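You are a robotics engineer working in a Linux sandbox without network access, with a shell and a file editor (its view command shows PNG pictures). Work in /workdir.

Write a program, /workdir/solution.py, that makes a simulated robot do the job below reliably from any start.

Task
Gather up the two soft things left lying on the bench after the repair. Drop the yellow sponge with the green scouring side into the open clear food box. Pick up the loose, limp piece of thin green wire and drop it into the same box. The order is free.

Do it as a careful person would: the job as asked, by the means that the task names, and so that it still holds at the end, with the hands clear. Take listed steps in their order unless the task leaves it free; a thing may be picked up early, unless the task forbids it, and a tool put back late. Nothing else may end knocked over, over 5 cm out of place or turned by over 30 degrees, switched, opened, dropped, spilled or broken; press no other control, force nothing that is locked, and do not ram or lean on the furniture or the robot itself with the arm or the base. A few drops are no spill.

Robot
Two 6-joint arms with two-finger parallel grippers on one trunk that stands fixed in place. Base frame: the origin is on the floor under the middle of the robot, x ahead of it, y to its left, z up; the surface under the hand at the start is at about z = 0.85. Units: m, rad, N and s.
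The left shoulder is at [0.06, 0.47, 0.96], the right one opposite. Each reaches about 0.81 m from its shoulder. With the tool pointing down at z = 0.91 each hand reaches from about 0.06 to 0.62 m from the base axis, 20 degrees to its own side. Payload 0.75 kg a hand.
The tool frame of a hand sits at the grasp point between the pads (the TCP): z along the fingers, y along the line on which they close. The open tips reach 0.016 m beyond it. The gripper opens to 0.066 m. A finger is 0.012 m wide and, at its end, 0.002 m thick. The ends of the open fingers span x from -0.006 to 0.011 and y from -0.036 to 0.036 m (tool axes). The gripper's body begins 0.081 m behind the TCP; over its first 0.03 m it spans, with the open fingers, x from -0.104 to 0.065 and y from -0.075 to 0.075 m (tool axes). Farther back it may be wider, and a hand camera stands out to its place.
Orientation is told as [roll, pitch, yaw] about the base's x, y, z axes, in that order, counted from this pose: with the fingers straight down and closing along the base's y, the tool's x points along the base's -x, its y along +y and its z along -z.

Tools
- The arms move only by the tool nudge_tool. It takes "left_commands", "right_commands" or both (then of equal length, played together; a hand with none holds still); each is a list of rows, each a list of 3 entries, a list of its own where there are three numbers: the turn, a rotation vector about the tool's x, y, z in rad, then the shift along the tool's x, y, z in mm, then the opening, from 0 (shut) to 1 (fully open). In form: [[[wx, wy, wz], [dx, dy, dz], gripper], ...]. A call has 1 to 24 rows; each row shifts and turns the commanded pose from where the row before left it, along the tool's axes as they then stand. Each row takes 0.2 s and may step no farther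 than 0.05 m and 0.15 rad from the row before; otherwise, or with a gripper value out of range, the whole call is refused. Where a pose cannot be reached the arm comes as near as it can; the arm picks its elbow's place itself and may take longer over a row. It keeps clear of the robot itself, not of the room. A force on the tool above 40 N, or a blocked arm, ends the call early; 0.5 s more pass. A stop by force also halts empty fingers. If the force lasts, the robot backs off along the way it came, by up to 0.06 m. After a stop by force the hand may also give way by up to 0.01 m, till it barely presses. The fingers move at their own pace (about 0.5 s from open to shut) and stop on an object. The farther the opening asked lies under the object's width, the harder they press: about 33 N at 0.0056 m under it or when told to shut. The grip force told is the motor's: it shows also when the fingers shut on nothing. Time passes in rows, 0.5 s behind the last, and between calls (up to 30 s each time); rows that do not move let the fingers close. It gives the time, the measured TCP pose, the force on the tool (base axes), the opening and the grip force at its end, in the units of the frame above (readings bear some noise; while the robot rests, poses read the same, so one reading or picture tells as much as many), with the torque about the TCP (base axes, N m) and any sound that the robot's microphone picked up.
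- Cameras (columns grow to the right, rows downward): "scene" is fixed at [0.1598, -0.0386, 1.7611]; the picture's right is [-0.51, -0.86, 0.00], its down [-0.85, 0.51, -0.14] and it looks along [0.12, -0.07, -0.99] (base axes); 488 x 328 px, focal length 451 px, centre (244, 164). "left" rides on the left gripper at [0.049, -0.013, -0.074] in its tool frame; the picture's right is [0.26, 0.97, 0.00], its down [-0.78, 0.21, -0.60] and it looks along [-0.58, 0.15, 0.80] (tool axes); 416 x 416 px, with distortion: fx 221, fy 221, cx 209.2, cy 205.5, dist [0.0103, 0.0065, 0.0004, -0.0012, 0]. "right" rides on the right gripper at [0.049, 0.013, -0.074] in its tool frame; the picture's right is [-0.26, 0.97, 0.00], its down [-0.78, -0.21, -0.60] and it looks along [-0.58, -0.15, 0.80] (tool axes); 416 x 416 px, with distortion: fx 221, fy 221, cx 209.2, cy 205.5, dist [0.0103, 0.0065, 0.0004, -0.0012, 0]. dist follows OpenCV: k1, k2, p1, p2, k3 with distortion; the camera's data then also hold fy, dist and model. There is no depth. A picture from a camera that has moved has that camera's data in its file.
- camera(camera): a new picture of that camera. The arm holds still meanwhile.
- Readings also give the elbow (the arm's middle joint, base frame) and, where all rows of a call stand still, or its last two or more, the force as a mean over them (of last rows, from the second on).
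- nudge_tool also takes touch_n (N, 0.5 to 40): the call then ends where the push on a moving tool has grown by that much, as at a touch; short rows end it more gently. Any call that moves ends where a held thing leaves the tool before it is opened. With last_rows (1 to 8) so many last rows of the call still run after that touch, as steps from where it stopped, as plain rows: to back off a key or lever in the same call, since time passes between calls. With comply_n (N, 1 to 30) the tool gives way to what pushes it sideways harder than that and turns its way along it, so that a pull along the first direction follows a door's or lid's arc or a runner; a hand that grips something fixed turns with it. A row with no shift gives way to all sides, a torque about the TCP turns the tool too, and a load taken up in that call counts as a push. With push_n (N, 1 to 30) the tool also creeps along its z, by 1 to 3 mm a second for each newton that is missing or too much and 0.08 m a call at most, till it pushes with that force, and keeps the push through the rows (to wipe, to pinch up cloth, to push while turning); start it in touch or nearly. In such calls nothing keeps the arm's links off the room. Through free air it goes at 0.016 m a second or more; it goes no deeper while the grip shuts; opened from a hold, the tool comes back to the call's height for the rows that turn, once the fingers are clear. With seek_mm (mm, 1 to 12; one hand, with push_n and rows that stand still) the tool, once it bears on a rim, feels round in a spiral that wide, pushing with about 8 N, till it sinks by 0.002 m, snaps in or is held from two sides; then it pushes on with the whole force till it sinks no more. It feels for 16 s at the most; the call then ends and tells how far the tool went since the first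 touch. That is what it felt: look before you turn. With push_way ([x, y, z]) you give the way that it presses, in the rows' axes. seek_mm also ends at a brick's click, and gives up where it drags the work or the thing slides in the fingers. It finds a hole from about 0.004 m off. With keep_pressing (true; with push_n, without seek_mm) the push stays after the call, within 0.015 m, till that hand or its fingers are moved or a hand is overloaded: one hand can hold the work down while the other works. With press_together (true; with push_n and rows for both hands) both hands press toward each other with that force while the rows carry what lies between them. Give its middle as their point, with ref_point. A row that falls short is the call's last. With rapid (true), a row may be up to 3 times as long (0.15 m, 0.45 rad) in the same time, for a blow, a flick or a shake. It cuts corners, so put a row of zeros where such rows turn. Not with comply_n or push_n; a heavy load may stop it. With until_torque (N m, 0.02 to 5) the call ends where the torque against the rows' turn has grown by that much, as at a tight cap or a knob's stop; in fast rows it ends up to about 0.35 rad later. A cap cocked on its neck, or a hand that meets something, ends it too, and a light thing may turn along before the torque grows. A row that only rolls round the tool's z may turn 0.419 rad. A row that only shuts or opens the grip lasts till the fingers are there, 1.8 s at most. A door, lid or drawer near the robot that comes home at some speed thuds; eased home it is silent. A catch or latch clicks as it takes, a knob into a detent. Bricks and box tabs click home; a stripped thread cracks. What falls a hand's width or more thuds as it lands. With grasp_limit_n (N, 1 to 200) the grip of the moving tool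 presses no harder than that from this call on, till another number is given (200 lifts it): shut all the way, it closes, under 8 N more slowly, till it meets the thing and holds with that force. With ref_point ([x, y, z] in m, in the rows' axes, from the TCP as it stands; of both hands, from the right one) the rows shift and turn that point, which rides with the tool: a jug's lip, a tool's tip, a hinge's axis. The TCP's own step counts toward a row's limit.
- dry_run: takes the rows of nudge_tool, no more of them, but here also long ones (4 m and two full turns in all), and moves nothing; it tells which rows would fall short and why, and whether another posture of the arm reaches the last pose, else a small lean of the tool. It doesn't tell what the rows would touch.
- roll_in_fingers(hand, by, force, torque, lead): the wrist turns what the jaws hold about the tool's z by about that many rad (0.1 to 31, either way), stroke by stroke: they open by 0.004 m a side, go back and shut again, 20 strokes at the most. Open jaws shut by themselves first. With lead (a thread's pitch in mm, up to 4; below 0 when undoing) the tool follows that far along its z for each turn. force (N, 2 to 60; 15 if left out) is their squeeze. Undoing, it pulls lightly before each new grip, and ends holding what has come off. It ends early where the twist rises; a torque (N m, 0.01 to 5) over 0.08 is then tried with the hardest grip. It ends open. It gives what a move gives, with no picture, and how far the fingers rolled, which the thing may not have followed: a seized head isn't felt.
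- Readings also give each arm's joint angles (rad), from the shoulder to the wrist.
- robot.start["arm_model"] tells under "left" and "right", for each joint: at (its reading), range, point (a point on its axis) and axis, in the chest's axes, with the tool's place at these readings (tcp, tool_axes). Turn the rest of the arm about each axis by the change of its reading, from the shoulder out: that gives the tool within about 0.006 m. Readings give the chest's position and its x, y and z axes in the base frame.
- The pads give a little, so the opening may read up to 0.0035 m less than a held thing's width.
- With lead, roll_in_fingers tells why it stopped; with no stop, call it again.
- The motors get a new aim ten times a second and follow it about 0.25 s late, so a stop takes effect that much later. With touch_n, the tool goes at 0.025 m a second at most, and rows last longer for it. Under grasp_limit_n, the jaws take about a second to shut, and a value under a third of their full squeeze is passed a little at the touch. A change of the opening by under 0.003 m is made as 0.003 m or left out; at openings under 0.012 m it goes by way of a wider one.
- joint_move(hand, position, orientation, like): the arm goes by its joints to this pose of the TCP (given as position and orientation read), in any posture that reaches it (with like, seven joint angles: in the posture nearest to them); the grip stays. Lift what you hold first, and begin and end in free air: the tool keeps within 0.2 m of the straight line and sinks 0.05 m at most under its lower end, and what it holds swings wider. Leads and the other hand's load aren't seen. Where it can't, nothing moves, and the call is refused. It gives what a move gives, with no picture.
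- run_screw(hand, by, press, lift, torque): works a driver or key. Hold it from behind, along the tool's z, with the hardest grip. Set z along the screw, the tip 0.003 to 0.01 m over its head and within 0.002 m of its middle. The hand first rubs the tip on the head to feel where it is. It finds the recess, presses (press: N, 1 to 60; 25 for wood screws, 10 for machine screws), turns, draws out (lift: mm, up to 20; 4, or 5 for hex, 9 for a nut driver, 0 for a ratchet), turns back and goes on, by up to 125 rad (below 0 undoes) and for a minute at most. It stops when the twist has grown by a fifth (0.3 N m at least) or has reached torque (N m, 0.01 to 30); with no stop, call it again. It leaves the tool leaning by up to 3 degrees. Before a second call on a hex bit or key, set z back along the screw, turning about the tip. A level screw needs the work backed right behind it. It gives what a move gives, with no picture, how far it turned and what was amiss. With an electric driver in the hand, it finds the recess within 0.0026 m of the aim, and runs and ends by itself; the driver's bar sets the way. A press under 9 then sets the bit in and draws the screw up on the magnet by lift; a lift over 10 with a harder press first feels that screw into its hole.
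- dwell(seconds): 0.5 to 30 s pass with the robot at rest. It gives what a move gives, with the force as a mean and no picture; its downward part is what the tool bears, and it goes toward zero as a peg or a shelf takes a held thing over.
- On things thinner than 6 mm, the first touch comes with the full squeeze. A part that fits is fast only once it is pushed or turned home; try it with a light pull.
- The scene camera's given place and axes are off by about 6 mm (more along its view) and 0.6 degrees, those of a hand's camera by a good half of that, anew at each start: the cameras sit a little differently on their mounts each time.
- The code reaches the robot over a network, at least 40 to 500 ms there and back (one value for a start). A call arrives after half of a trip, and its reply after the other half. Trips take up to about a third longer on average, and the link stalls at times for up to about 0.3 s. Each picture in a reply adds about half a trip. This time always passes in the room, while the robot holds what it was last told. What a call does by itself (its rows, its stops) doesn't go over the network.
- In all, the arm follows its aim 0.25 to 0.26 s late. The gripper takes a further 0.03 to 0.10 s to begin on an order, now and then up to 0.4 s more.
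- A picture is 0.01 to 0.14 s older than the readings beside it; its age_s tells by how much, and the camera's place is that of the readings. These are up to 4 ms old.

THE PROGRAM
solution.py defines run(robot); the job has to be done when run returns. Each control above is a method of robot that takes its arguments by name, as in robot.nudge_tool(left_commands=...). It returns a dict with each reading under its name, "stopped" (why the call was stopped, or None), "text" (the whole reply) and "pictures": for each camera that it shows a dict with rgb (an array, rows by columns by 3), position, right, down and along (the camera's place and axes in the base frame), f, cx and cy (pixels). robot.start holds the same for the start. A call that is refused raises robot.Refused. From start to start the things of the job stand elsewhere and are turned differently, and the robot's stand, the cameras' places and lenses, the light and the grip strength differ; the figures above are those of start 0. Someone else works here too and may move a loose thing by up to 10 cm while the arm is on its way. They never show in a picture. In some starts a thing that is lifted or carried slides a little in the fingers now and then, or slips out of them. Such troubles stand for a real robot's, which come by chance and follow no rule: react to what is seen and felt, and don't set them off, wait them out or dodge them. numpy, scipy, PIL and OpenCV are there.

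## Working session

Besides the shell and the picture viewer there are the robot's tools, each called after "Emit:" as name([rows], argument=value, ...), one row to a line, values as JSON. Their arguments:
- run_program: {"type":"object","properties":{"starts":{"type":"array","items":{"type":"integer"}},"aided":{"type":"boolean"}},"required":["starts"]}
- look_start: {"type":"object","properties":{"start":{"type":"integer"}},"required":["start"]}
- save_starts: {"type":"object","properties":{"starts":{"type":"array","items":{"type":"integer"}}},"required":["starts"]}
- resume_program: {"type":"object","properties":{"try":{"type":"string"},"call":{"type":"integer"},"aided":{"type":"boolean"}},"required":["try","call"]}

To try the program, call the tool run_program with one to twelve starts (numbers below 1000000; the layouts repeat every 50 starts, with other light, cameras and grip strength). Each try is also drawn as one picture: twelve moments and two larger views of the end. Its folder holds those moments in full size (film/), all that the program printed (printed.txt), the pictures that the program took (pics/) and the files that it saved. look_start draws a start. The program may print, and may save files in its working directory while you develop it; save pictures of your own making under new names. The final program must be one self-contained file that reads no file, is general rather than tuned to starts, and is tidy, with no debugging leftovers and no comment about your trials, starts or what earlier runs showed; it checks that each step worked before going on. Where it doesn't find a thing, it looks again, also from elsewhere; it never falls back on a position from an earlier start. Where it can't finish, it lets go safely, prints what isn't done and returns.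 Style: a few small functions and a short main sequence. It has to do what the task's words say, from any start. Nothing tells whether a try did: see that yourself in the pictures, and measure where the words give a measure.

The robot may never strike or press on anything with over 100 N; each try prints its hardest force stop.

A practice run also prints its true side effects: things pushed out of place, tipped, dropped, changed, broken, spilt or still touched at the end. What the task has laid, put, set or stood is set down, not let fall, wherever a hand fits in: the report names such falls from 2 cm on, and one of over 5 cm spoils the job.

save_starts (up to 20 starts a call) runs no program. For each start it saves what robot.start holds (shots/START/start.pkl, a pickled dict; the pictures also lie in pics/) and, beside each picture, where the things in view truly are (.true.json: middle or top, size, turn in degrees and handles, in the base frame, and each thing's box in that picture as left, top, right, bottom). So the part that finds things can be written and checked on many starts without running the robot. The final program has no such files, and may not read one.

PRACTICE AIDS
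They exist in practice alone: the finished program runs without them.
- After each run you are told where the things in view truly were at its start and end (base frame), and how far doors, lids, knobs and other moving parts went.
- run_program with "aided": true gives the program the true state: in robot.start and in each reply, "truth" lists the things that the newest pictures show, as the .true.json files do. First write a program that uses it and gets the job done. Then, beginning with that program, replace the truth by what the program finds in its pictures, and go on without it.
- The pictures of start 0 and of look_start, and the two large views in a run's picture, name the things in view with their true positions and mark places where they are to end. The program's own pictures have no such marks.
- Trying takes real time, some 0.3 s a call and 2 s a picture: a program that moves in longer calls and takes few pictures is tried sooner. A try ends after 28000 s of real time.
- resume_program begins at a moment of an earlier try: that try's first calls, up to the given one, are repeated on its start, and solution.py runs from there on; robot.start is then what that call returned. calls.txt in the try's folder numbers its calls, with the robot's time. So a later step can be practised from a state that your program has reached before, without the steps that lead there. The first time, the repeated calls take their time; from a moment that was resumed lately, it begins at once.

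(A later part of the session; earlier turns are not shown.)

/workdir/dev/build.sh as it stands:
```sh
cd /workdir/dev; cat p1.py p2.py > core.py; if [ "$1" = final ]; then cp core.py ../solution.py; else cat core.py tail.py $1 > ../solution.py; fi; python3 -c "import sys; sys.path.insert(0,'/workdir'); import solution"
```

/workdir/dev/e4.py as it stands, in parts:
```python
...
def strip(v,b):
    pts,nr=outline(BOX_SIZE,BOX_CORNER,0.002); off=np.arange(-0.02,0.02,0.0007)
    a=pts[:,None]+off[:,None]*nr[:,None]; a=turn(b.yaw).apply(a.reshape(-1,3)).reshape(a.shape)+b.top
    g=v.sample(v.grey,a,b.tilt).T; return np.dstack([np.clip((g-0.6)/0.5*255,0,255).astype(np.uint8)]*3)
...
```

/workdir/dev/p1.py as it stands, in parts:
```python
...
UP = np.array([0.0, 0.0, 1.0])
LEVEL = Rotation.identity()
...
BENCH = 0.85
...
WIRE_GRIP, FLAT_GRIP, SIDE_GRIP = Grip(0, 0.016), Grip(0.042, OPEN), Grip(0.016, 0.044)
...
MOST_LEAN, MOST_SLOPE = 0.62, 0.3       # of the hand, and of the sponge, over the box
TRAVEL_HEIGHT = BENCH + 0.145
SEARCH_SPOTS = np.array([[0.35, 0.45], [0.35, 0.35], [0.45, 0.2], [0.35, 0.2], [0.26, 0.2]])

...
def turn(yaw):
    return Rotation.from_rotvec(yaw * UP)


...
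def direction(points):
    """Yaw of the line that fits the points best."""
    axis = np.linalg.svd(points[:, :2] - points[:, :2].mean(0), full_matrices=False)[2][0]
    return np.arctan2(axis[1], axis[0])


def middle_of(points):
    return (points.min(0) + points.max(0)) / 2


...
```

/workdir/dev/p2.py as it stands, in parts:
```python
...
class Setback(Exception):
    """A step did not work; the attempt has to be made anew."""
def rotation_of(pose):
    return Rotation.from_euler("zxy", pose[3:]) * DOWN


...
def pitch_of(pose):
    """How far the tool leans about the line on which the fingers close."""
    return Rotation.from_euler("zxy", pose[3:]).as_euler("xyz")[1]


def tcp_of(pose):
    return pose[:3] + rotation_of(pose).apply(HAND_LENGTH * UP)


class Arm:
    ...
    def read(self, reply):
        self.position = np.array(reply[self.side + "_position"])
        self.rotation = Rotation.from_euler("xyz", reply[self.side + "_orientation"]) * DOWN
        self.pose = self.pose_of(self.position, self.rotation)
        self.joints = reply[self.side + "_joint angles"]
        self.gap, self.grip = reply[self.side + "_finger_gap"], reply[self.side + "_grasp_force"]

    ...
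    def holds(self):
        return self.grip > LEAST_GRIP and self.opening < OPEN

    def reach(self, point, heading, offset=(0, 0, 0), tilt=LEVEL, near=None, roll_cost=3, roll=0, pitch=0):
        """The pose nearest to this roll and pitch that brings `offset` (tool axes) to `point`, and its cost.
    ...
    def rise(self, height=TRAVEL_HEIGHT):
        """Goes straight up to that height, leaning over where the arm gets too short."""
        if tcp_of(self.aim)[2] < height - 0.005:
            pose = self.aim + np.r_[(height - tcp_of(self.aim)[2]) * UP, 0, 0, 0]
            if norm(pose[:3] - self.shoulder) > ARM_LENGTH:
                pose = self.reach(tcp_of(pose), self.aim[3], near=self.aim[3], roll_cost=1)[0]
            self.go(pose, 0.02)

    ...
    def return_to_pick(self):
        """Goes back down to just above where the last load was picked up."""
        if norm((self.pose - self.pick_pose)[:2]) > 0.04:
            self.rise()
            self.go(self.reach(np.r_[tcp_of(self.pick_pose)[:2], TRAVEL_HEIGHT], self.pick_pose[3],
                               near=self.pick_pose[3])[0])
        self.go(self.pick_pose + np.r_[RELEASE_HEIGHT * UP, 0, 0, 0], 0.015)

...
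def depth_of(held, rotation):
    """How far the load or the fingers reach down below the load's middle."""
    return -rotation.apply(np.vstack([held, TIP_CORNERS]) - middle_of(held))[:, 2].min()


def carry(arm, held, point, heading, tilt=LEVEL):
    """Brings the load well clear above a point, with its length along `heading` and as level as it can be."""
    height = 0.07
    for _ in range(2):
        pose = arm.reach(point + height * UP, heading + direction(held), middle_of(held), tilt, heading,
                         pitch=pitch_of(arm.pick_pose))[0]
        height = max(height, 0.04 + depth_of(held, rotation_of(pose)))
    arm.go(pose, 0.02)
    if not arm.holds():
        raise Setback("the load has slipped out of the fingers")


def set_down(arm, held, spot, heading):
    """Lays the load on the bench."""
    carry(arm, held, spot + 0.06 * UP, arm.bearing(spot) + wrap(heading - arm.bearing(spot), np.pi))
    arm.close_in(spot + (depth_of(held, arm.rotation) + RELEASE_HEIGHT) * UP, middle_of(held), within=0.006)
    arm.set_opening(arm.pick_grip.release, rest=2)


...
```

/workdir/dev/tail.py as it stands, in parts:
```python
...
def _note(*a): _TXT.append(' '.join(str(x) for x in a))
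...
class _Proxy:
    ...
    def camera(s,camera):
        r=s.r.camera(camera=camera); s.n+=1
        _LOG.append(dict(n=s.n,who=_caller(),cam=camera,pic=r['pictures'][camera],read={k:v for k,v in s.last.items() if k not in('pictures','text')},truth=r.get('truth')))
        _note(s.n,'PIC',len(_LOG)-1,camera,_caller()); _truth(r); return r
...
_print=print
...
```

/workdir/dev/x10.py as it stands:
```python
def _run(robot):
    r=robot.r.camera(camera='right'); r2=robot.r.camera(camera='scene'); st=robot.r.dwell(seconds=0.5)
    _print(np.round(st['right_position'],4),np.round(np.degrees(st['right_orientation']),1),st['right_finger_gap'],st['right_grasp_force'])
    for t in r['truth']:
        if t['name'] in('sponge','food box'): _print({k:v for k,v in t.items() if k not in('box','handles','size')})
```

Emit:
run_program(starts=[9022,9023,9024,9025,9026,9027,9028,9029,9030,9031,9032,10016])

```text
start 9022: the program ran to its end; ended at 102 s after 81 calls; force stops 0; side effects: food box was pushed out of place; picture: runs/101_start9022/film.png
truly, at the start (base frame, m): sponge middle [0.378, -0.212, 0.866]; food box middle [0.51, -0.019, 0.88], turned -116.0 degrees; green wire middle [0.563, -0.168, 0.851]
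truly, at the end (base frame, m): sponge middle [0.515, -0.112, 0.872]; food box middle [0.514, -0.114, 0.88], turned -119.0 degrees; throttle slider middle [0.637, -0.542, 0.892], slid to -0.0 (shut 0.0, open 0.04)
truly, parts that move: front left wheel turns from 0 (shut) to 360 (open) degrees: -0 at the start, -0 to -0 on the way, -0 at the end; suspension arm turns from 0 (shut) to 7 (open) degrees: -0 at the start, -0 to -0 on the way, -0 at the end; servo lead turns from 0 (shut) to 50 (open) degrees: -0 at the start, -0 to -0 on the way, -0 at the end; steering knuckle turns from 0 (shut) to 16 (open) degrees: 0 at the start, 0 to 0 on the way, 0 at the end; front right wheel turns from 0 (shut) to 360 (open) degrees: 0 at the start, 0 to 0 on the way, 0 at the end; pickup wheel turns from 0 (shut) to 360 (open) degrees: -0 at the start, -0 to -0 on the way, -0 at the end; motor fan turns from 0 (shut) to 360 (open) degrees: -0 at the start, -0 to -0 on the way, -0 at the end; rear left wheel turns from 0 (shut) to 360 (open) degrees: -0 at the start, -0 to -0 on the way, -0 at the end

start 9023: the program ran to its end; ended at 111 s after 78 calls; force stops 0; side effects: none; picture: runs/101_start9023/film.png
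truly, at the start (base frame, m): sponge middle [0.392, -0.338, 0.866]; food box middle [0.464, -0.025, 0.88], turned -167.0 degrees; green wire middle [0.563, -0.168, 0.851]
truly, at the end (base frame, m): sponge middle [0.471, -0.023, 0.872]; food box middle [0.464, -0.025, 0.88], turned -167.0 degrees; throttle slider middle [0.637, -0.542, 0.892], slid to -0.0 (shut 0.0, open 0.04)
truly, parts that move: front left wheel turns from 0 (shut) to 360 (open) degrees: -0 at the start, -0 to -0 on the way, -0 at the end; suspension arm turns from 0 (shut) to 7 (open) degrees: -0 at the start, -0 to -0 on the way, -0 at the end; servo lead turns from 0 (shut) to 50 (open) degrees: -0 at the start, -0 to -0 on the way, -0 at the end; suspension arm turns from 0 (shut) to 7 (open) degrees: -0 at the start, -0 to -0 on the way, -0 at the end; steering knuckle turns from 0 (shut) to 16 (open) degrees: 0 at the start, 0 to 0 on the way, 0 at the end; front right wheel turns from 0 (shut) to 360 (open) degrees: 0 at the start, 0 to 0 on the way, 0 at the end; servo lead turns from 0 (shut) to 50 (open) degrees: -0 at the start, -0 to -0 on the way, -0 at the end; servo lead turns from 0 (shut) to 50 (open) degrees: 0 at the start, 0 to 0 on the way, 0 at the end

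start 9024: the program ran to its end; ended at 111 s after 74 calls; force stops 0; side effects: none; picture: runs/101_start9024/film.png
truly, at the start (base frame, m): sponge middle [0.474, -0.37, 0.866]; food box middle [0.39, -0.216, 0.88], turned -88.0 degrees; green wire middle [0.513, -0.218, 0.851]; throttle slider middle [0.587, -0.592, 0.892], slid to -0.0 (shut 0.0, open 0.04); used cable tie middle [0.581, 0.564, 0.852], turned -70.0 degrees; transmitter power switch middle [0.595, -0.638, 0.892], slid to 0.0 (shut 0.0, open 0.012)
truly, at the end (base frame, m): sponge middle [0.391, -0.216, 0.872]; food box middle [0.39, -0.216, 0.88], turned -88.0 degrees; throttle slider middle [0.587, -0.592, 0.892], slid to -0.0 (shut 0.0, open 0.04); transmitter power switch middle [0.595, -0.638, 0.892], slid to 0.0 (shut 0.0, open 0.012); used cable tie middle [0.581, 0.564, 0.852], turned -70.0 degrees; spare wheel middle [0.565, 0.735, 0.863], turned -50.0 degrees; spare shock absorber middle [0.604, 0.638, 0.856], turned -78.0 degrees
truly, parts that move: throttle slider slides from 0 (shut) to 40 (open) mm: -0 at the start, -0 to -0 on the way, -0 at the end; transmitter power switch slides from 0 (shut) to 12 (open) mm: 0 at the start, 0 to 0 on the way, 0 at the end; front left wheel turns from 0 (shut) to 360 (open) degrees: -0 at the start, -0 to -0 on the way, -0 at the end; servo lead turns from 0 (shut) to 50 (open) degrees: -0 at the start, -0 to -0 on the way, -0 at the end; suspension arm turns from 0 (shut) to 7 (open) degrees: -0 at the start, -0 to -0 on the way, -0 at the end; pickup wheel turns from 0 (shut) to 360 (open) degrees: -0 at the start, -0 to -0 on the way, -0 at the end; gyro gain dial turns from 0 (shut) to 220 (open) degrees: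 110 at the start, 110 to 110 on the way, 110 at the end; rear left wheel turns from 0 (shut) to 360 (open) degrees: -0 at the start, -0 to -0 on the way, -0 at the end

start 9025: the program ran to its end; ended at 121 s after 97 calls; force stops 0; side effects: none; picture: runs/101_start9025/film.png
truly, at the start (base frame, m): sponge middle [0.392, -0.321, 0.866]; food box middle [0.514, 0.012, 0.88], turned -179.0 degrees; green wire middle [0.563, -0.168, 0.851]
truly, at the end (base frame, m): sponge middle [0.524, 0.013, 0.872]; food box middle [0.514, 0.012, 0.88], turned -179.0 degrees; throttle slider middle [0.637, -0.542, 0.892], slid to -0.0 (shut 0.0, open 0.04)
truly, parts that move: front left wheel turns from 0 (shut) to 360 (open) degrees: -0 at the start, -0 to -0 on the way, -0 at the end; suspension arm turns from 0 (shut) to 7 (open) degrees: -0 at the start, -0 to -0 on the way, -0 at the end; servo lead turns from 0 (shut) to 50 (open) degrees: -0 at the start, -0 to -0 on the way, -0 at the end; steering knuckle turns from 0 (shut) to 16 (open) degrees: 0 at the start, 0 to 0 on the way, 0 at the end; front right wheel turns from 0 (shut) to 360 (open) degrees: 0 at the start, 0 to 0 on the way, 0 at the end; pickup wheel turns from 0 (shut) to 360 (open) degrees: -0 at the start, -0 to -0 on the way, -0 at the end; servo lead turns from 0 (shut) to 50 (open) degrees: -0 at the start, -0 to -0 on the way, -0 at the end; servo lead turns from 0 (shut) to 50 (open) degrees: 0 at the start, 0 to 0 on the way, 0 at the end

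start 9026: the program ran to its end; ended at 98 s after 75 calls; force stops 0; side effects: none; picture: runs/101_start9026/film.png
truly, at the start (base frame, m): sponge middle [0.374, -0.294, 0.866]; food box middle [0.416, 0.024, 0.88], turned 53.0 degrees; green wire middle [0.563, -0.118, 0.851]
truly, at the end (base frame, m): sponge middle [0.419, 0.029, 0.877]; food box middle [0.416, 0.024, 0.88], turned 53.0 degrees
truly, parts that move: front left wheel turns from 0 (shut) to 360 (open) degrees: -0 at the start, -0 to -0 on the way, -0 at the end; suspension arm turns from 0 (shut) to 7 (open) degrees: -0 at the start, -0 to -0 on the way, -0 at the end; servo lead turns from 0 (shut) to 50 (open) degrees: -0 at the start, -0 to -0 on the way, -0 at the end; suspension arm turns from 0 (shut) to 7 (open) degrees: -0 at the start, -0 to -0 on the way, -0 at the end; steering knuckle turns from 0 (shut) to 16 (open) degrees: 0 at the start, 0 to 0 on the way, 0 at the end; front right wheel turns from 0 (shut) to 360 (open) degrees: 0 at the start, 0 to 0 on the way, 0 at the end; motor fan turns from 0 (shut) to 360 (open) degrees: -0 at the start, -0 to -0 on the way, -0 at the end; throttle slider slides from 0 (shut) to 40 (open) mm: -0 at the start, -0 to -0 on the way, -0 at the end

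start 9027: the program ran to its end; ended at 178 s after 136 calls; force stops 0; side effects: none; picture: runs/101_start9027/film.png
truly, at the start (base frame, m): sponge middle [0.334, -0.2, 0.866]; food box middle [0.465, -0.017, 0.88], turned -49.0 degrees; green wire middle [0.513, -0.168, 0.851]
truly, at the end (base frame, m): sponge middle [0.437, 0.054, 0.872]; food box middle [0.444, 0.047, 0.88], turned -51.0 degrees; throttle slider middle [0.587, -0.542, 0.892], slid to -0.0 (shut 0.0, open 0.04); transmitter power switch middle [0.595, -0.588, 0.892], slid to 0.0 (shut 0.0, open 0.012); steering wheel middle [0.607, -0.65, 0.894], turned to 45.0 degrees (shut 0.0, open 90.0)
truly, parts that move: throttle slider slides from 0 (shut) to 40 (open) mm: -0 at the start, -0 to -0 on the way, -0 at the end; transmitter power switch slides from 0 (shut) to 12 (open) mm: 0 at the start, 0 to 0 on the way, 0 at the end; steering wheel turns from 0 (shut) to 90 (open) degrees: 45 at the start, 45 to 45 on the way, 45 at the end; front left wheel turns from 0 (shut) to 360 (open) degrees: -0 at the start, -0 to -0 on the way, -0 at the end; suspension arm turns from 0 (shut) to 7 (open) degrees: -0 at the start, -0 to -0 on the way, -0 at the end; servo lead turns from 0 (shut) to 50 (open) degrees: 0 at the start, 0 to 0 on the way, 0 at the end; servo lead turns from 0 (shut) to 50 (open) degrees: -0 at the start, -0 to -0 on the way, -0 at the end; suspension arm turns from 0 (shut) to 7 (open) degrees: -0 at the start, -0 to -0 on the way, -0 at the end

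start 9028: the program ran to its end; ended at 100 s after 76 calls; force stops 0; side effects: none; picture: runs/101_start9028/film.png
truly, at the start (base frame, m): sponge middle [0.322, -0.274, 0.866]; food box middle [0.313, 0.02, 0.88], turned 109.0 degrees; green wire middle [0.463, -0.218, 0.851]; front left wheel middle [0.637, -0.152, 0.88], turned to -0.0 degrees (shut 0.0, open 360.0)
truly, at the end (base frame, m): sponge middle [0.314, 0.022, 0.872]; food box middle [0.313, 0.02, 0.88], turned 109.0 degrees; throttle slider middle [0.537, -0.592, 0.892], slid to -0.0 (shut 0.0, open 0.04); transmitter power switch middle [0.545, -0.638, 0.892], slid to 0.0 (shut 0.0, open 0.012); steering wheel middle [0.557, -0.7, 0.894], turned to 45.0 degrees (shut 0.0, open 90.0); spare shock absorber middle [0.555, 0.637, 0.856], turned -78.0 degrees; radio transmitter middle [0.596, -0.65, 0.893], turned -90.0 degrees; spare wheel middle [0.595, 0.7, 0.863], turned 30.0 degrees
truly, parts that move: front left wheel turns from 0 (shut) to 360 (open) degrees: -0 at the start, -0 to -0 on the way, -0 at the end; suspension arm turns from 0 (shut) to 7 (open) degrees: -0 at the start, -0 to -0 on the way, -0 at the end; suspension arm turns from 0 (shut) to 7 (open) degrees: -0 at the start, -0 to -0 on the way, -0 at the end; steering knuckle turns from 0 (shut) to 16 (open) degrees: 0 at the start, 0 to 0 on the way, 0 at the end; servo lead turns from 0 (shut) to 50 (open) degrees: 0 at the start, 0 to 0 on the way, 0 at the end; servo lead turns from 0 (shut) to 50 (open) degrees: -0 at the start, -0 to -0 on the way, -0 at the end; pickup wheel turns from 0 (shut) to 360 (open) degrees: -0 at the start, -0 to -0 on the way, -0 at the end; front right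 wheel turns from 0 (shut) to 360 (open) degrees: 0 at the start, 0 to 0 on the way, 0 at the end

start 9029: the program ran to its end; ended at 164 s after 133 calls; force stops 0; side effects: none; picture: runs/101_start9029/film.png
truly, at the start (base frame, m): sponge middle [0.361, -0.249, 0.866]; food box middle [0.432, 0.092, 0.88], turned -70.0 degrees; green wire middle [0.513, -0.118, 0.851]
truly, at the end (base frame, m): sponge middle [0.432, 0.092, 0.872]; food box middle [0.432, 0.092, 0.88], turned -70.0 degrees; green wire middle [0.429, 0.092, 0.855]; throttle slider middle [0.587, -0.492, 0.892], slid to -0.0 (shut 0.0, open 0.04); transmitter power switch middle [0.595, -0.538, 0.892], slid to 0.0 (shut 0.0, open 0.012); steering wheel middle [0.607, -0.6, 0.894], turned to 45.0 degrees (shut 0.0, open 90.0)
truly, parts that move: throttle slider slides from 0 (shut) to 40 (open) mm: -0 at the start, -0 to -0 on the way, -0 at the end; transmitter power switch slides from 0 (shut) to 12 (open) mm: 0 at the start, 0 to 0 on the way, 0 at the end; steering wheel turns from 0 (shut) to 90 (open) degrees: 45 at the start, 45 to 45 on the way, 45 at the end; front left wheel turns from 0 (shut) to 360 (open) degrees: -0 at the start, -0 to -0 on the way, -0 at the end; servo lead turns from 0 (shut) to 50 (open) degrees: -0 at the start, -0 to -0 on the way, 0 at the end; suspension arm turns from 0 (shut) to 7 (open) degrees: -0 at the start, -0 to -0 on the way, -0 at the end; suspension arm turns from 0 (shut) to 7 (open) degrees: -0 at the start, -0 to -0 on the way, -0 at the end; steering knuckle turns from 0 (shut) to 16 (open) degrees: 0 at the start, 0 to 0 on the way, 0 at the end

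start 9030: the program ran to its end; ended at 100 s after 73 calls; force stops 0; side effects: none; picture: runs/101_start9030/film.png
truly, at the start (base frame, m): sponge middle [0.48, -0.333, 0.866]; food box middle [0.485, -0.004, 0.88], turned 11.0 degrees; green wire middle [0.563, -0.118, 0.851]
truly, at the end (base frame, m): sponge middle [0.493, -0.004, 0.872]; food box middle [0.485, -0.004, 0.88], turned 11.0 degrees
truly, parts that move: front left wheel turns from 0 (shut) to 360 (open) degrees: -0 at the start, -0 to -0 on the way, -0 at the end; suspension arm turns from 0 (shut) to 7 (open) degrees: -0 at the start, -0 to -0 on the way, -0 at the end; servo lead turns from 0 (shut) to 50 (open) degrees: -0 at the start, -0 to -0 on the way, -0 at the end; servo lead turns from 0 (shut) to 50 (open) degrees: 0 at the start, 0 to 0 on the way, 0 at the end; suspension arm turns from 0 (shut) to 7 (open) degrees: -0 at the start, -0 to -0 on the way, -0 at the end; steering knuckle turns from 0 (shut) to 16 (open) degrees: 0 at the start, 0 to 0 on the way, 0 at the end; front right wheel turns from 0 (shut) to 360 (open) degrees: 0 at the start, 0 to 0 on the way, 0 at the end; pickup wheel turns from 0 (shut) to 360 (open) degrees: -0 at the start, -0 to -0 on the way, -0 at the end

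start 9031: the program ran to its end; ended at 96 s after 75 calls; force stops 0; side effects: none; picture: runs/101_start9031/film.png
truly, at the start (base frame, m): sponge middle [0.457, -0.215, 0.866]; food box middle [0.331, -0.008, 0.88], turned 125.0 degrees; green wire middle [0.463, -0.118, 0.851]; front left wheel middle [0.637, -0.052, 0.88], turned to -0.0 degrees (shut 0.0, open 360.0); servo lead middle [0.685, -0.105, 0.888], turned to 0.0 degrees (shut 0.0, open 50.0); servo lead middle [0.67, -0.113, 0.861], turned to -0.0 degrees (shut 0.0, open 50.0)
truly, at the end (base frame, m): sponge middle [0.33, -0.009, 0.872]; food box middle [0.331, -0.008, 0.88], turned 125.0 degrees; throttle slider middle [0.537, -0.492, 0.892], slid to -0.0 (shut 0.0, open 0.04); transmitter power switch middle [0.545, -0.538, 0.892], slid to 0.0 (shut 0.0, open 0.012); steering wheel middle [0.557, -0.6, 0.894], turned to 45.0 degrees (shut 0.0, open 90.0); radio transmitter middle [0.596, -0.55, 0.893], turned -90.0 degrees; marker cone middle [0.555, -0.705, 0.871], turned -90.0 degrees; marker cone middle [0.515, -0.775, 0.871], turned -67.0 degrees
truly, parts that move: front left wheel turns from 0 (shut) to 360 (open) degrees: -0 at the start, -0 to -0 on the way, -0 at the end; servo lead turns from 0 (shut) to 50 (open) degrees: 0 at the start, 0 to 0 on the way, 0 at the end; servo lead turns from 0 (shut) to 50 (open) degrees: -0 at the start, -0 to -0 on the way, -0 at the end; transmitter power switch slides from 0 (shut) to 12 (open) mm: 0 at the start, 0 to 0 on the way, 0 at the end; steering wheel turns from 0 (shut) to 90 (open) degrees: 45 at the start, 45 to 45 on the way, 45 at the end; suspension arm turns from 0 (shut) to 7 (open) degrees: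 -0 at the start, -0 to -0 on the way, -0 at the end; suspension arm turns from 0 (shut) to 7 (open) degrees: -0 at the start, -0 to -0 on the way, -0 at the end; steering knuckle turns from 0 (shut) to 16 (open) degrees: 0 at the start, 0 to 0 on the way, 0 at the end

start 9032: the program ran to its end; ended at 172 s after 118 calls; force stops 0; side effects: none; picture: runs/101_start9032/film.png
truly, at the start (base frame, m): sponge middle [0.382, -0.412, 0.866]; food box middle [0.456, -0.178, 0.88], turned 109.0 degrees; green wire middle [0.563, -0.218, 0.851]; used cable tie middle [0.631, 0.564, 0.852], turned -70.0 degrees; used cable tie middle [0.661, 0.552, 0.852], turned -20.0 degrees; spare shock absorber middle [0.654, 0.638, 0.856], turned -78.0 degrees; used cable tie middle [0.691, 0.542, 0.852], turned 30.0 degrees; car stand middle [0.74, 0.43, 0.876], turned 0.0 degrees; spare wheel middle [0.615, 0.735, 0.863], turned -50.0 degrees; spare shock absorber middle [0.713, 0.591, 0.856], turned -23.0 degrees; spare wheel middle [0.695, 0.7, 0.863], turned 30.0 degrees
truly, at the end (base frame, m): sponge middle [0.456, -0.182, 0.873]; food box middle [0.455, -0.178, 0.88], turned 108.0 degrees; throttle slider middle [0.637, -0.592, 0.892], slid to -0.0 (shut 0.0, open 0.04)
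truly, parts that move: front left wheel turns from 0 (shut) to 360 (open) degrees: -0 at the start, -0 to -0 on the way, -0 at the end; suspension arm turns from 0 (shut) to 7 (open) degrees: -0 at the start, -0 to -0 on the way, -0 at the end; servo lead turns from 0 (shut) to 50 (open) degrees: -0 at the start, -0 to -0 on the way, -0 at the end; servo lead turns from 0 (shut) to 50 (open) degrees: 0 at the start, 0 to 0 on the way, 0 at the end; front right wheel turns from 0 (shut) to 360 (open) degrees: 0 at the start, 0 to 0 on the way, 0 at the end; motor fan turns from 0 (shut) to 360 (open) degrees: -0 at the start, -0 to -0 on the way, -0 at the end; rear left wheel turns from 0 (shut) to 360 (open) degrees: -0 at the start, -0 to -0 on the way, -0 at the end; servo lead turns from 0 (shut) to 50 (open) degrees: -0 at the start, -0 to -0 on the way, -0 at the end

start 10016: the program ran to its end; ended at 125 s after 75 calls; force stops 0; side effects: none; picture: runs/101_start10016/film.png
truly, at the start (base frame, m): sponge middle [0.562, -0.335, 0.866]; food box middle [0.518, 0.024, 0.88], turned -172.0 degrees; green wire middle [0.563, -0.218, 0.851]
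truly, at the end (base frame, m): sponge middle [0.526, 0.027, 0.872]; food box middle [0.518, 0.024, 0.88], turned -172.0 degrees
truly, parts that move: front left wheel turns from 0 (shut) to 360 (open) degrees: -0 at the start, -0 to -0 on the way, -0 at the end; suspension arm turns from 0 (shut) to 7 (open) degrees: -0 at the start, -0 to -0 on the way, -0 at the end; pickup wheel turns from 0 (shut) to 360 (open) degrees: -0 at the start, -0 to -0 on the way, -0 at the end; suspension arm turns from 0 (shut) to 7 (open) degrees: -0 at the start, -0 to -0 on the way, -0 at the end; steering knuckle turns from 0 (shut) to 16 (open) degrees: 0 at the start, 0 to 0 on the way, 0 at the end; front right wheel turns from 0 (shut) to 360 (open) degrees: 0 at the start, 0 to 0 on the way, 0 at the end; servo lead turns from 0 (shut) to 50 (open) degrees: -0 at the start, -0 to -0 on the way, -0 at the end; motor fan turns from 0 (shut) to 360 (open) degrees: -0 at the start, -0 to -0 on the way, -0 at the end
```

```bash
cd /workdir; cat runs/101_start9022/printed.txt; cat runs/101_start9022/calls.txt | awk '{printf "%s:%s:%s ",$1,$2,substr($4,1,3)}'; echo; ls runs/101_start9022/pics | grep png | tr '\n' ' '; cat dev/seq.py dev/seq2.py
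```

```text
1:2.6:nud 2:3.4:joi 3:6.4:nud 4:7.3:joi 5:7.4:cam 6:13.0:nud 7:13.1:cam 8:15.5:nud 9:15.6:cam 10:17.1:nud 11:17.2:cam 12:18.3:nud 13:19.4:nud 14:19.5:cam 15:20.4:nud 16:22.8:nud 17:24.8:nud 18:25.8:nud 19:28.2:nud 20:28.3:cam 21:30.9:nud 22:31.0:cam 23:32.3:nud 24:33.4:nud 25:34.7:nud 26:35.7:nud 27:36.5:nud 28:37.9:nud 29:39.7:nud 30:39.8:cam 31:41.1:nud 32:41.2:cam 33:45.2:nud 34:46.0:joi 35:46.1:cam 36:51.9:nud 37:52.0:cam 38:55.0:nud 39:55.1:cam 40:57.2:nud 41:57.3:cam 42:58.3:nud 43:59.2:nud 44:59.3:cam 45:60.4:nud 46:61.4:nud 47:62.2:nud 48:63.0:nud 49:63.8:nud 50:64.6:nud 51:65.4:nud 52:65.5:cam 53:66.7:nud 54:67.5:nud 55:68.5:nud 56:70.3:nud 57:73.7:nud 58:73.8:cam 59:76.9:nud 60:77.0:cam 61:79.5:nud 62:79.6:cam 63:82.6:nud 64:82.7:cam 65:86.0:nud 66:86.1:cam 67:87.2:nud 68:88.2:nud 69:89.1:nud 70:90.1:nud 71:90.9:nud 72:92.3:nud 73:93.3:nud 74:94.3:nud 75:95.6:nud 76:96.4:nud 77:97.6:nud 78:97.7:cam 79:101.3:nud 80:102.1:joi 81:102.2:cam 
000_left.png 000_right.png 000_scene.png 006_scene.png 009_right.png 011_right.png 013_right.png 017_right.png 024_right.png 027_scene.png 036_right.png 038_right.png 042_scene.png 045_right.png 047_right.png 050_right.png 053_right.png 062_right.png 070_scene.png 072_scene.png 074_scene.png 076_scene.png 078_scene.png 092_right.png 095_scene.png import sys; from common import *
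k=float(sys.argv[1]); ims=[]
for run in sys.argv[2:]:
    d=f'/workdir/runs/{run}'; P=[p for p in sorted(glob.glob(d+'/pics/*.png')) if '/000_' not in p]
    for p in P:
        im=cv2.imread(p)[...,::-1]; s=k*416/im.shape[1]
        ims.append(label(cv2.resize(im,None,fx=s,fy=s,interpolation=cv2.INTER_AREA),run[-2:]+' '+os.path.basename(p)[:5]))
save('a.png',grid(ims,int(1700/416/k)))
import sys; from common import *
k=float(sys.argv[1]); run=sys.argv[2]; lo,hi=int(sys.argv[3]),int(sys.argv[4]); ims=[]
for p in sorted(glob.glob(f'/workdir/runs/{run}/pics/*.png')):
    n=int(os.path.basename(p)[:3])
    if not lo<=n<=hi: continue
    im=cv2.imread(p)[...,::-1]
    if 'scene' in p: im=im[:, 110:438]
    s=k*416/im.shape[1]
    ims.append(label(cv2.resize(im,None,fx=s,fy=s,interpolation=cv2.INTER_AREA),os.path.basename(p)[:5]))
save(sys.argv[5] if len(sys.argv)>5 else 'a.png',grid(ims,int(1600/416/k)))
```

View /workdir/runs/101_start9022/film.png

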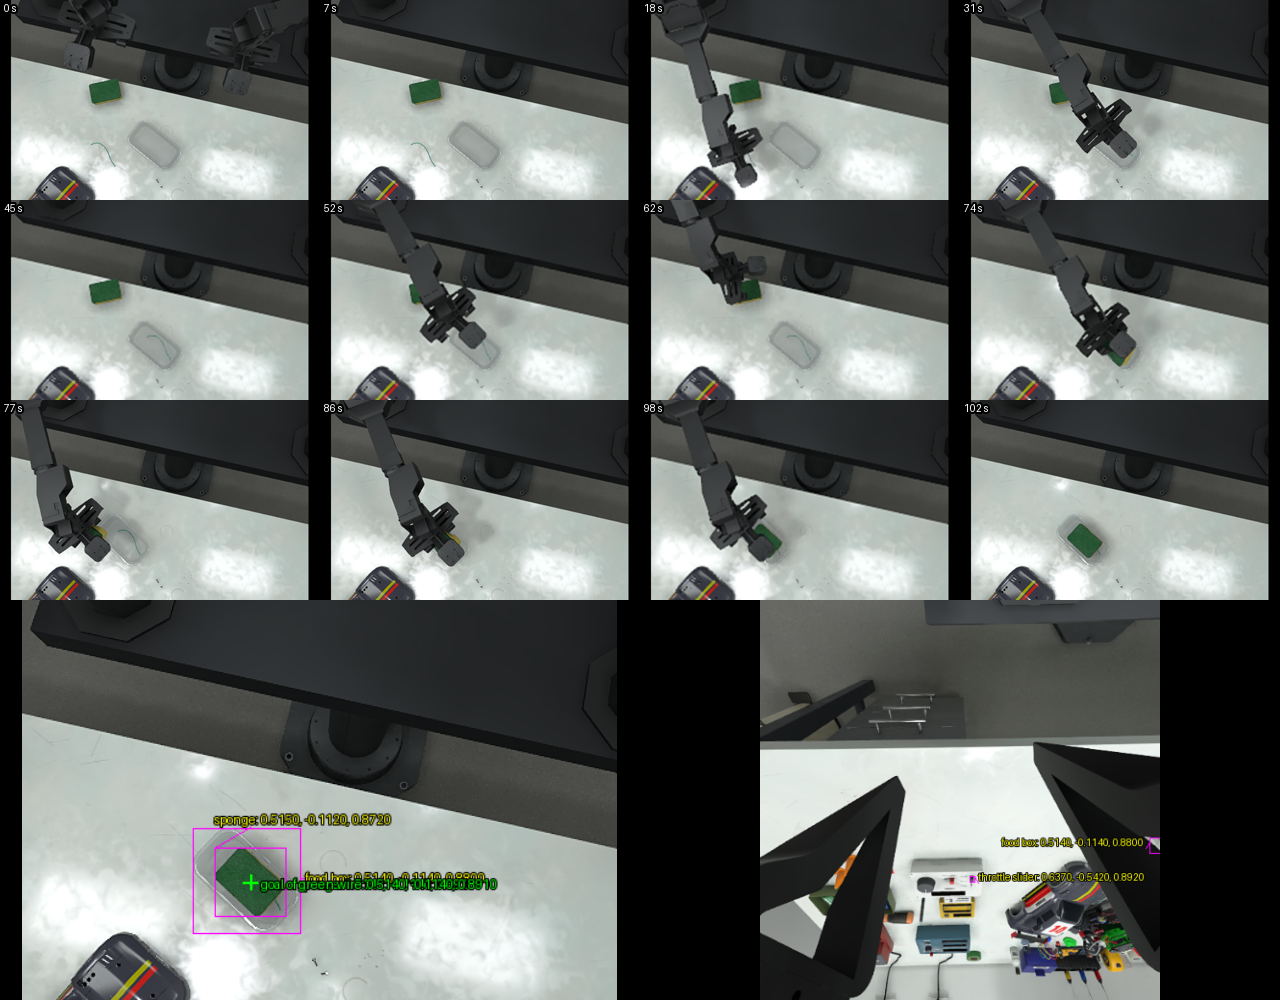

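```bash
cd /workdir/dev; python3 seq2.py 0.75 101_start9022 45 78; sh build.sh x10.py
```

```text
(no output)
```

View /workdir/view/a.png

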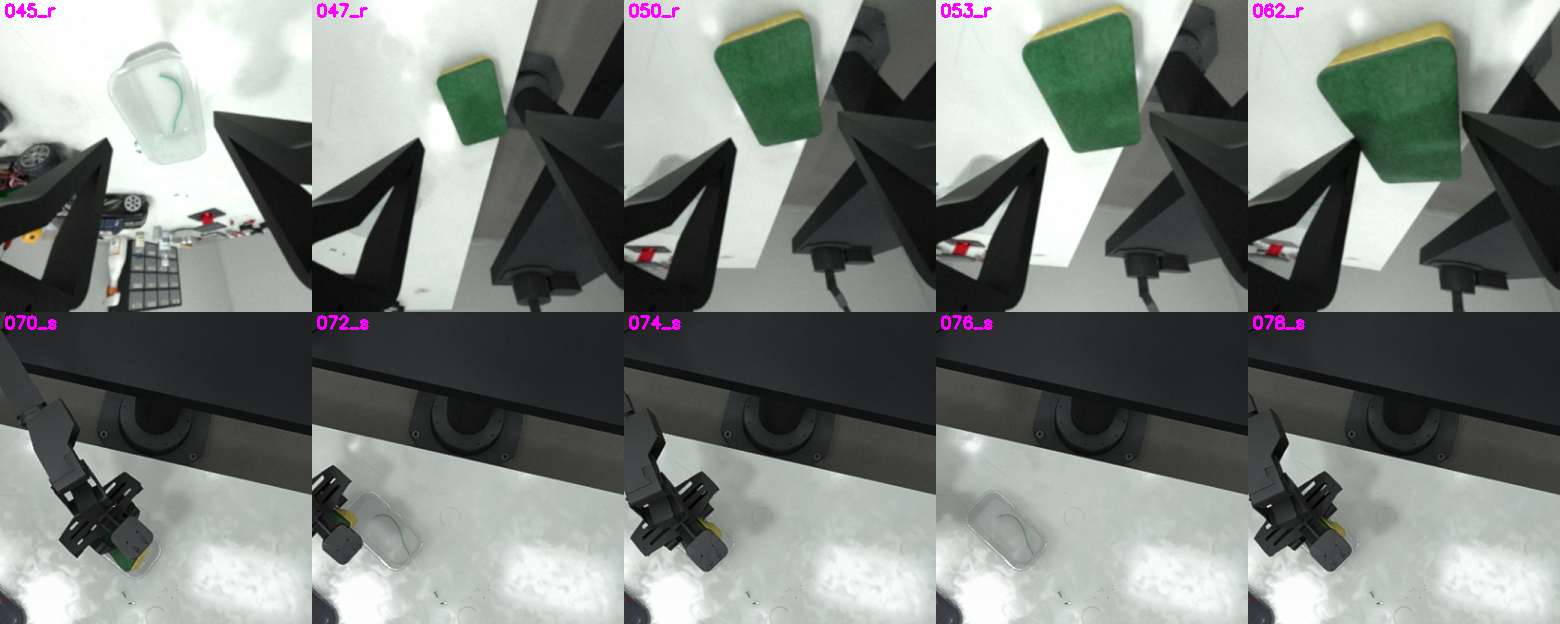

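Emit:
resume_program(try="101_start9022", call=56, aided=true)

```text
start 9022: the program ran to its end; ended at 72 s after 3 calls; force stops 0; side effects: sponge is still touched; picture: runs/102_start9022/film.png
truly, at the start (base frame, m): sponge middle [0.378, -0.212, 0.866]; food box middle [0.51, -0.019, 0.88], turned -116.0 degrees; green wire middle [0.563, -0.168, 0.851]
truly, at the end (base frame, m): sponge middle [0.384, -0.208, 0.959]; food box middle [0.51, -0.019, 0.88], turned -116.0 degrees; green wire middle [0.502, -0.001, 0.855]; M3 by 10 screw middle [0.613, 0.014, 0.852], turned 40.0 degrees; M3 by 8 screw middle [0.626, 0.032, 0.852], turned -70.0 degrees
truly, parts that move: front left wheel turns from 0 (shut) to 360 (open) degrees: -0 at the start, -0 to -0 on the way, -0 at the end; suspension arm turns from 0 (shut) to 7 (open) degrees: -0 at the start, -0 to -0 on the way, -0 at the end; servo lead turns from 0 (shut) to 50 (open) degrees: -0 at the start, -0 to -0 on the way, -0 at the end; steering knuckle turns from 0 (shut) to 16 (open) degrees: 0 at the start, 0 to 0 on the way, 0 at the end; front right wheel turns from 0 (shut) to 360 (open) degrees: 0 at the start, 0 to 0 on the way, 0 at the end; pickup wheel turns from 0 (shut) to 360 (open) degrees: -0 at the start, -0 to -0 on the way, -0 at the end; motor fan turns from 0 (shut) to 360 (open) degrees: -0 at the start, -0 to -0 on the way, -0 at the end; rear left wheel turns from 0 (shut) to 360 (open) degrees: -0 at the start, -0 to -0 on the way, -0 at the end
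[ 0.3783 -0.2147  0.9759] [ -7.2  -9.8 119.4] 0.0429 2.6
{'name': 'sponge', 'centre': [0.383, -0.209, 0.958], 'corners': [[0.432, -0.233, 0.953], [0.393, -0.155, 0.962], [0.334, -0.185, 0.963], [0.374, -0.263, 0.956]], 'top_z': 0.988}
{'name': 'food box', 'centre': [0.51, -0.019, 0.88], 'yaw': -116.0, 'tilt': 0, 'foot_top_z': [0.85, 0.911]}
```

Emit:
resume_program(try="101_start9022", call=57, aided=true)

```text
start 9022: the program ran to its end; ended at 75 s after 3 calls; force stops 0; side effects: sponge is still touched; picture: runs/103_start9022/film.png
truly, at the start (base frame, m): sponge middle [0.378, -0.212, 0.866]; food box middle [0.51, -0.019, 0.88], turned -116.0 degrees; green wire middle [0.563, -0.168, 0.851]
truly, at the end (base frame, m): sponge middle [0.514, -0.014, 0.971]; food box middle [0.51, -0.019, 0.88], turned -116.0 degrees; green wire middle [0.502, -0.001, 0.855]; front left wheel middle [0.737, -0.102, 0.88], turned to -0.0 degrees (shut 0.0, open 360.0); suspension arm middle [0.764, -0.079, 0.874], turned to -0.0 degrees (shut 0.0, open 7.0); steering knuckle middle [0.818, -0.003, 0.881], turned to 0.0 degrees (shut 0.0, open 16.0); front right wheel middle [0.823, 0.002, 0.88], turned to 0.0 degrees (shut 0.0, open 360.0); pickup wheel middle [0.793, 0.156, 0.878], turned to -0.0 degrees (shut 0.0, open 360.0); rally car chassis middle [0.853, -0.11, 0.911], turned -39.0 degrees; pickup wheel middle [0.889, 0.03, 0.878], turned to -0.0 degrees (shut 0.0, open 360.0); model pickup middle [0.886, 0.128, 0.892], turned -53.0 degrees; pickup shell middle [0.901, 0.109, 0.906], turned -53.0 degrees; rally car shell middle [0.802, -0.293, 0.89], turned -27.0 degrees
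truly, parts that move: pickup wheel turns from 0 (shut) to 360 (open) degrees: -0 at the start, -0 to -0 on the way, -0 at the end; front left wheel turns from 0 (shut) to 360 (open) degrees: -0 at the start, -0 to -0 on the way, -0 at the end; suspension arm turns from 0 (shut) to 7 (open) degrees: -0 at the start, -0 to -0 on the way, -0 at the end; steering knuckle turns from 0 (shut) to 16 (open) degrees: 0 at the start, 0 to 0 on the way, 0 at the end; front right wheel turns from 0 (shut) to 360 (open) degrees: 0 at the start, 0 to 0 on the way, 0 at the end; pickup wheel turns from 0 (shut) to 360 (open) degrees: -0 at the start, -0 to -0 on the way, -0 at the end; pickup wheel turns from 0 (shut) to 360 (open) degrees: -0 at the start, -0 to -0 on the way, -0 at the end
[ 0.5077 -0.0193  0.9855] [ -5.3 -28.3  65.5] 0.0429 2.8
{'name': 'sponge', 'centre': [0.514, -0.014, 0.971], 'corners': [[0.562, 0.008, 0.986], [0.502, 0.036, 0.992], [0.465, -0.037, 0.956], [0.525, -0.063, 0.949]], 'top_z': 1.013}
{'name': 'food box', 'centre': [0.51, -0.019, 0.88], 'yaw': -116.0, 'tilt': 0, 'foot_top_z': [0.85, 0.911]}
```

Emit:
resume_program(try="101_start9022", call=59, aided=true)

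```text
start 9022: the program ran to its end; ended at 78 s after 3 calls; force stops 0; side effects: food box was pushed out of place; sponge is still touched; picture: runs/104_start9022/film.png
truly, at the start (base frame, m): sponge middle [0.378, -0.212, 0.866]; food box middle [0.51, -0.019, 0.88], turned -116.0 degrees; green wire middle [0.563, -0.168, 0.851]
truly, at the end (base frame, m): sponge middle [0.514, -0.211, 0.952]; food box middle [0.514, -0.114, 0.88], turned -119.0 degrees; green wire middle [0.507, -0.096, 0.855]; front left wheel middle [0.737, -0.102, 0.88], turned to -0.0 degrees (shut 0.0, open 360.0); servo lead middle [0.801, -0.137, 0.891], turned to -0.0 degrees (shut 0.0, open 50.0); rally car shell middle [0.802, -0.293, 0.89], turned -27.0 degrees; rally car chassis middle [0.853, -0.11, 0.911], turned -39.0 degrees; motor fan middle [0.878, -0.16, 0.895], turned to -0.0 degrees (shut 0.0, open 360.0); front right wheel middle [0.823, 0.002, 0.88], turned to 0.0 degrees (shut 0.0, open 360.0); battery pack middle [0.873, -0.085, 0.871], turned 141.0 degrees
truly, parts that move: pickup wheel turns from 0 (shut) to 360 (open) degrees: -0 at the start, -0 to -0 on the way, -0 at the end; front left wheel turns from 0 (shut) to 360 (open) degrees: -0 at the start, -0 to -0 on the way, -0 at the end; servo lead turns from 0 (shut) to 50 (open) degrees: -0 at the start, -0 to -0 on the way, -0 at the end; motor fan turns from 0 (shut) to 360 (open) degrees: -0 at the start, -0 to -0 on the way, -0 at the end; front right wheel turns from 0 (shut) to 360 (open) degrees: 0 at the start, 0 to 0 on the way, 0 at the end
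[ 0.512  -0.2103  0.9703] [ 0.1 -4.6 64.5] 0.0429 2.5
{'name': 'sponge', 'centre': [0.515, -0.211, 0.952], 'corners': [[0.564, -0.187, 0.947], [0.506, -0.157, 0.959], [0.465, -0.235, 0.956], [0.523, -0.265, 0.945]], 'top_z': 0.983}
{'name': 'food box', 'centre': [0.514, -0.114, 0.88], 'yaw': -119.0, 'tilt': 0, 'foot_top_z': [0.85, 0.911]}
```

```bash
cd /workdir/dev; python3 - <<'E'
s=open('p2.py').read()
old=s[s.index('def carry'):s.index('def set_down')]
new='''def carry(arm, held, point, heading, tilt=LEVEL):
    """Brings the load over a point, from above, with its length along `heading` and as level as it can be."""
    def above(height):
        return arm.reach(point + height * UP, heading + direction(held), middle_of(held), tilt, heading,
                         pitch=pitch_of(arm.pick_pose))[0]

    height = max(0.07, 0.04 + depth_of(held, rotation_of(above(0.07))))
    arm.rise(TRAVEL_HEIGHT + SAG)
    arm.go(above(height + SAG), 0.02)
    arm.go(above(height), 0.02)
    if not arm.holds():
        raise Setback("the load has slipped out of the fingers")


'''
s=s.replace(old,new)
old='''            self.rise()
            self.go(self.reach(np.r_[tcp_of(self.pick_pose)[:2], TRAVEL_HEIGHT], self.pick_pose[3],
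                               near=self.pick_pose[3])[0])
'''
new='''            self.rise(TRAVEL_HEIGHT + SAG)
            self.go(self.reach(np.r_[tcp_of(self.pick_pose)[:2], TRAVEL_HEIGHT + SAG], self.pick_pose[3],
                               near=self.pick_pose[3])[0])
'''
assert old in s
s=s.replace(old,new)
open('p2.py','w').write(s)
p=open('p1.py').read()
old='TRAVEL_HEIGHT = BENCH + 0.145\n'
p=p.replace(old,old+'SAG = 0.03                              # a carried load may hang this much lower than it is told to\n')
open('p1.py','w').write(p)
E
cat > x14.py <<'E'
_carry=carry; _C=[]
def _low(robot):
    T={t['name']:t for t in robot.r.camera(camera='scene')['truth']}
    s=T.get('sponge'); return s and round(1000*(2*s['centre'][2]-s['top_z']-0.911))
def carry(arm, held, *a):
    if arm.pick_grip is WIRE_GRIP: return _carry(arm,held,*a)
    go=arm.go; L=[]
    def _go(aim,*b,**k):
        go(aim,*b,**k); s=_TR.get('sponge'); L.append(round(1000*(2*s[0][2]-s[2]-0.911)))
    arm.go=_go
    try: _carry(arm,held,*a)
    finally: del arm.go; _note('PRINT carry',L,round(np.degrees(pitch_of(arm.pose))))
_drop=drop_in
def drop_in(arm,held,box):
    so=arm.set_opening; first=[1]
    def _so(*a,**k):
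        if first and arm.pick_grip is not WIRE_GRIP:
            first.pop(); s,b=_TR['sponge'],_TR['food box']
            _note('PRINT drop',np.round(1000*turn(-np.radians(b[1])).apply(np.array(s[0])-b[0])))
        so(*a,**k)
    arm.set_opening=_so
    try: _drop(arm,held,box)
    finally: del arm.set_opening
_run0=_run
def _run(robot):
    _run0(robot)
    _print(' | '.join(l.strip()[:70].replace('Starting over: ','').replace('PRINT ','') for l in _TXT if 'PRINT' in l or 'snagged_end' in l))
E
sh build.sh x14.py; python3 chk.py 101
```

```text
101_start9022 9 scene pics 
101_start9023 7 scene pics 
101_start9024 5 scene pics 
101_start9025 5 scene pics 
101_start9026 5 scene pics 
101_start9027 9 scene pics 
101_start9028 5 scene pics 
101_start9029 7 scene pics 
101_start9030 5 scene pics 
101_start9031 5 scene pics 
101_start9032 7 scene pics 
101_start10016 5 scene pics 
```

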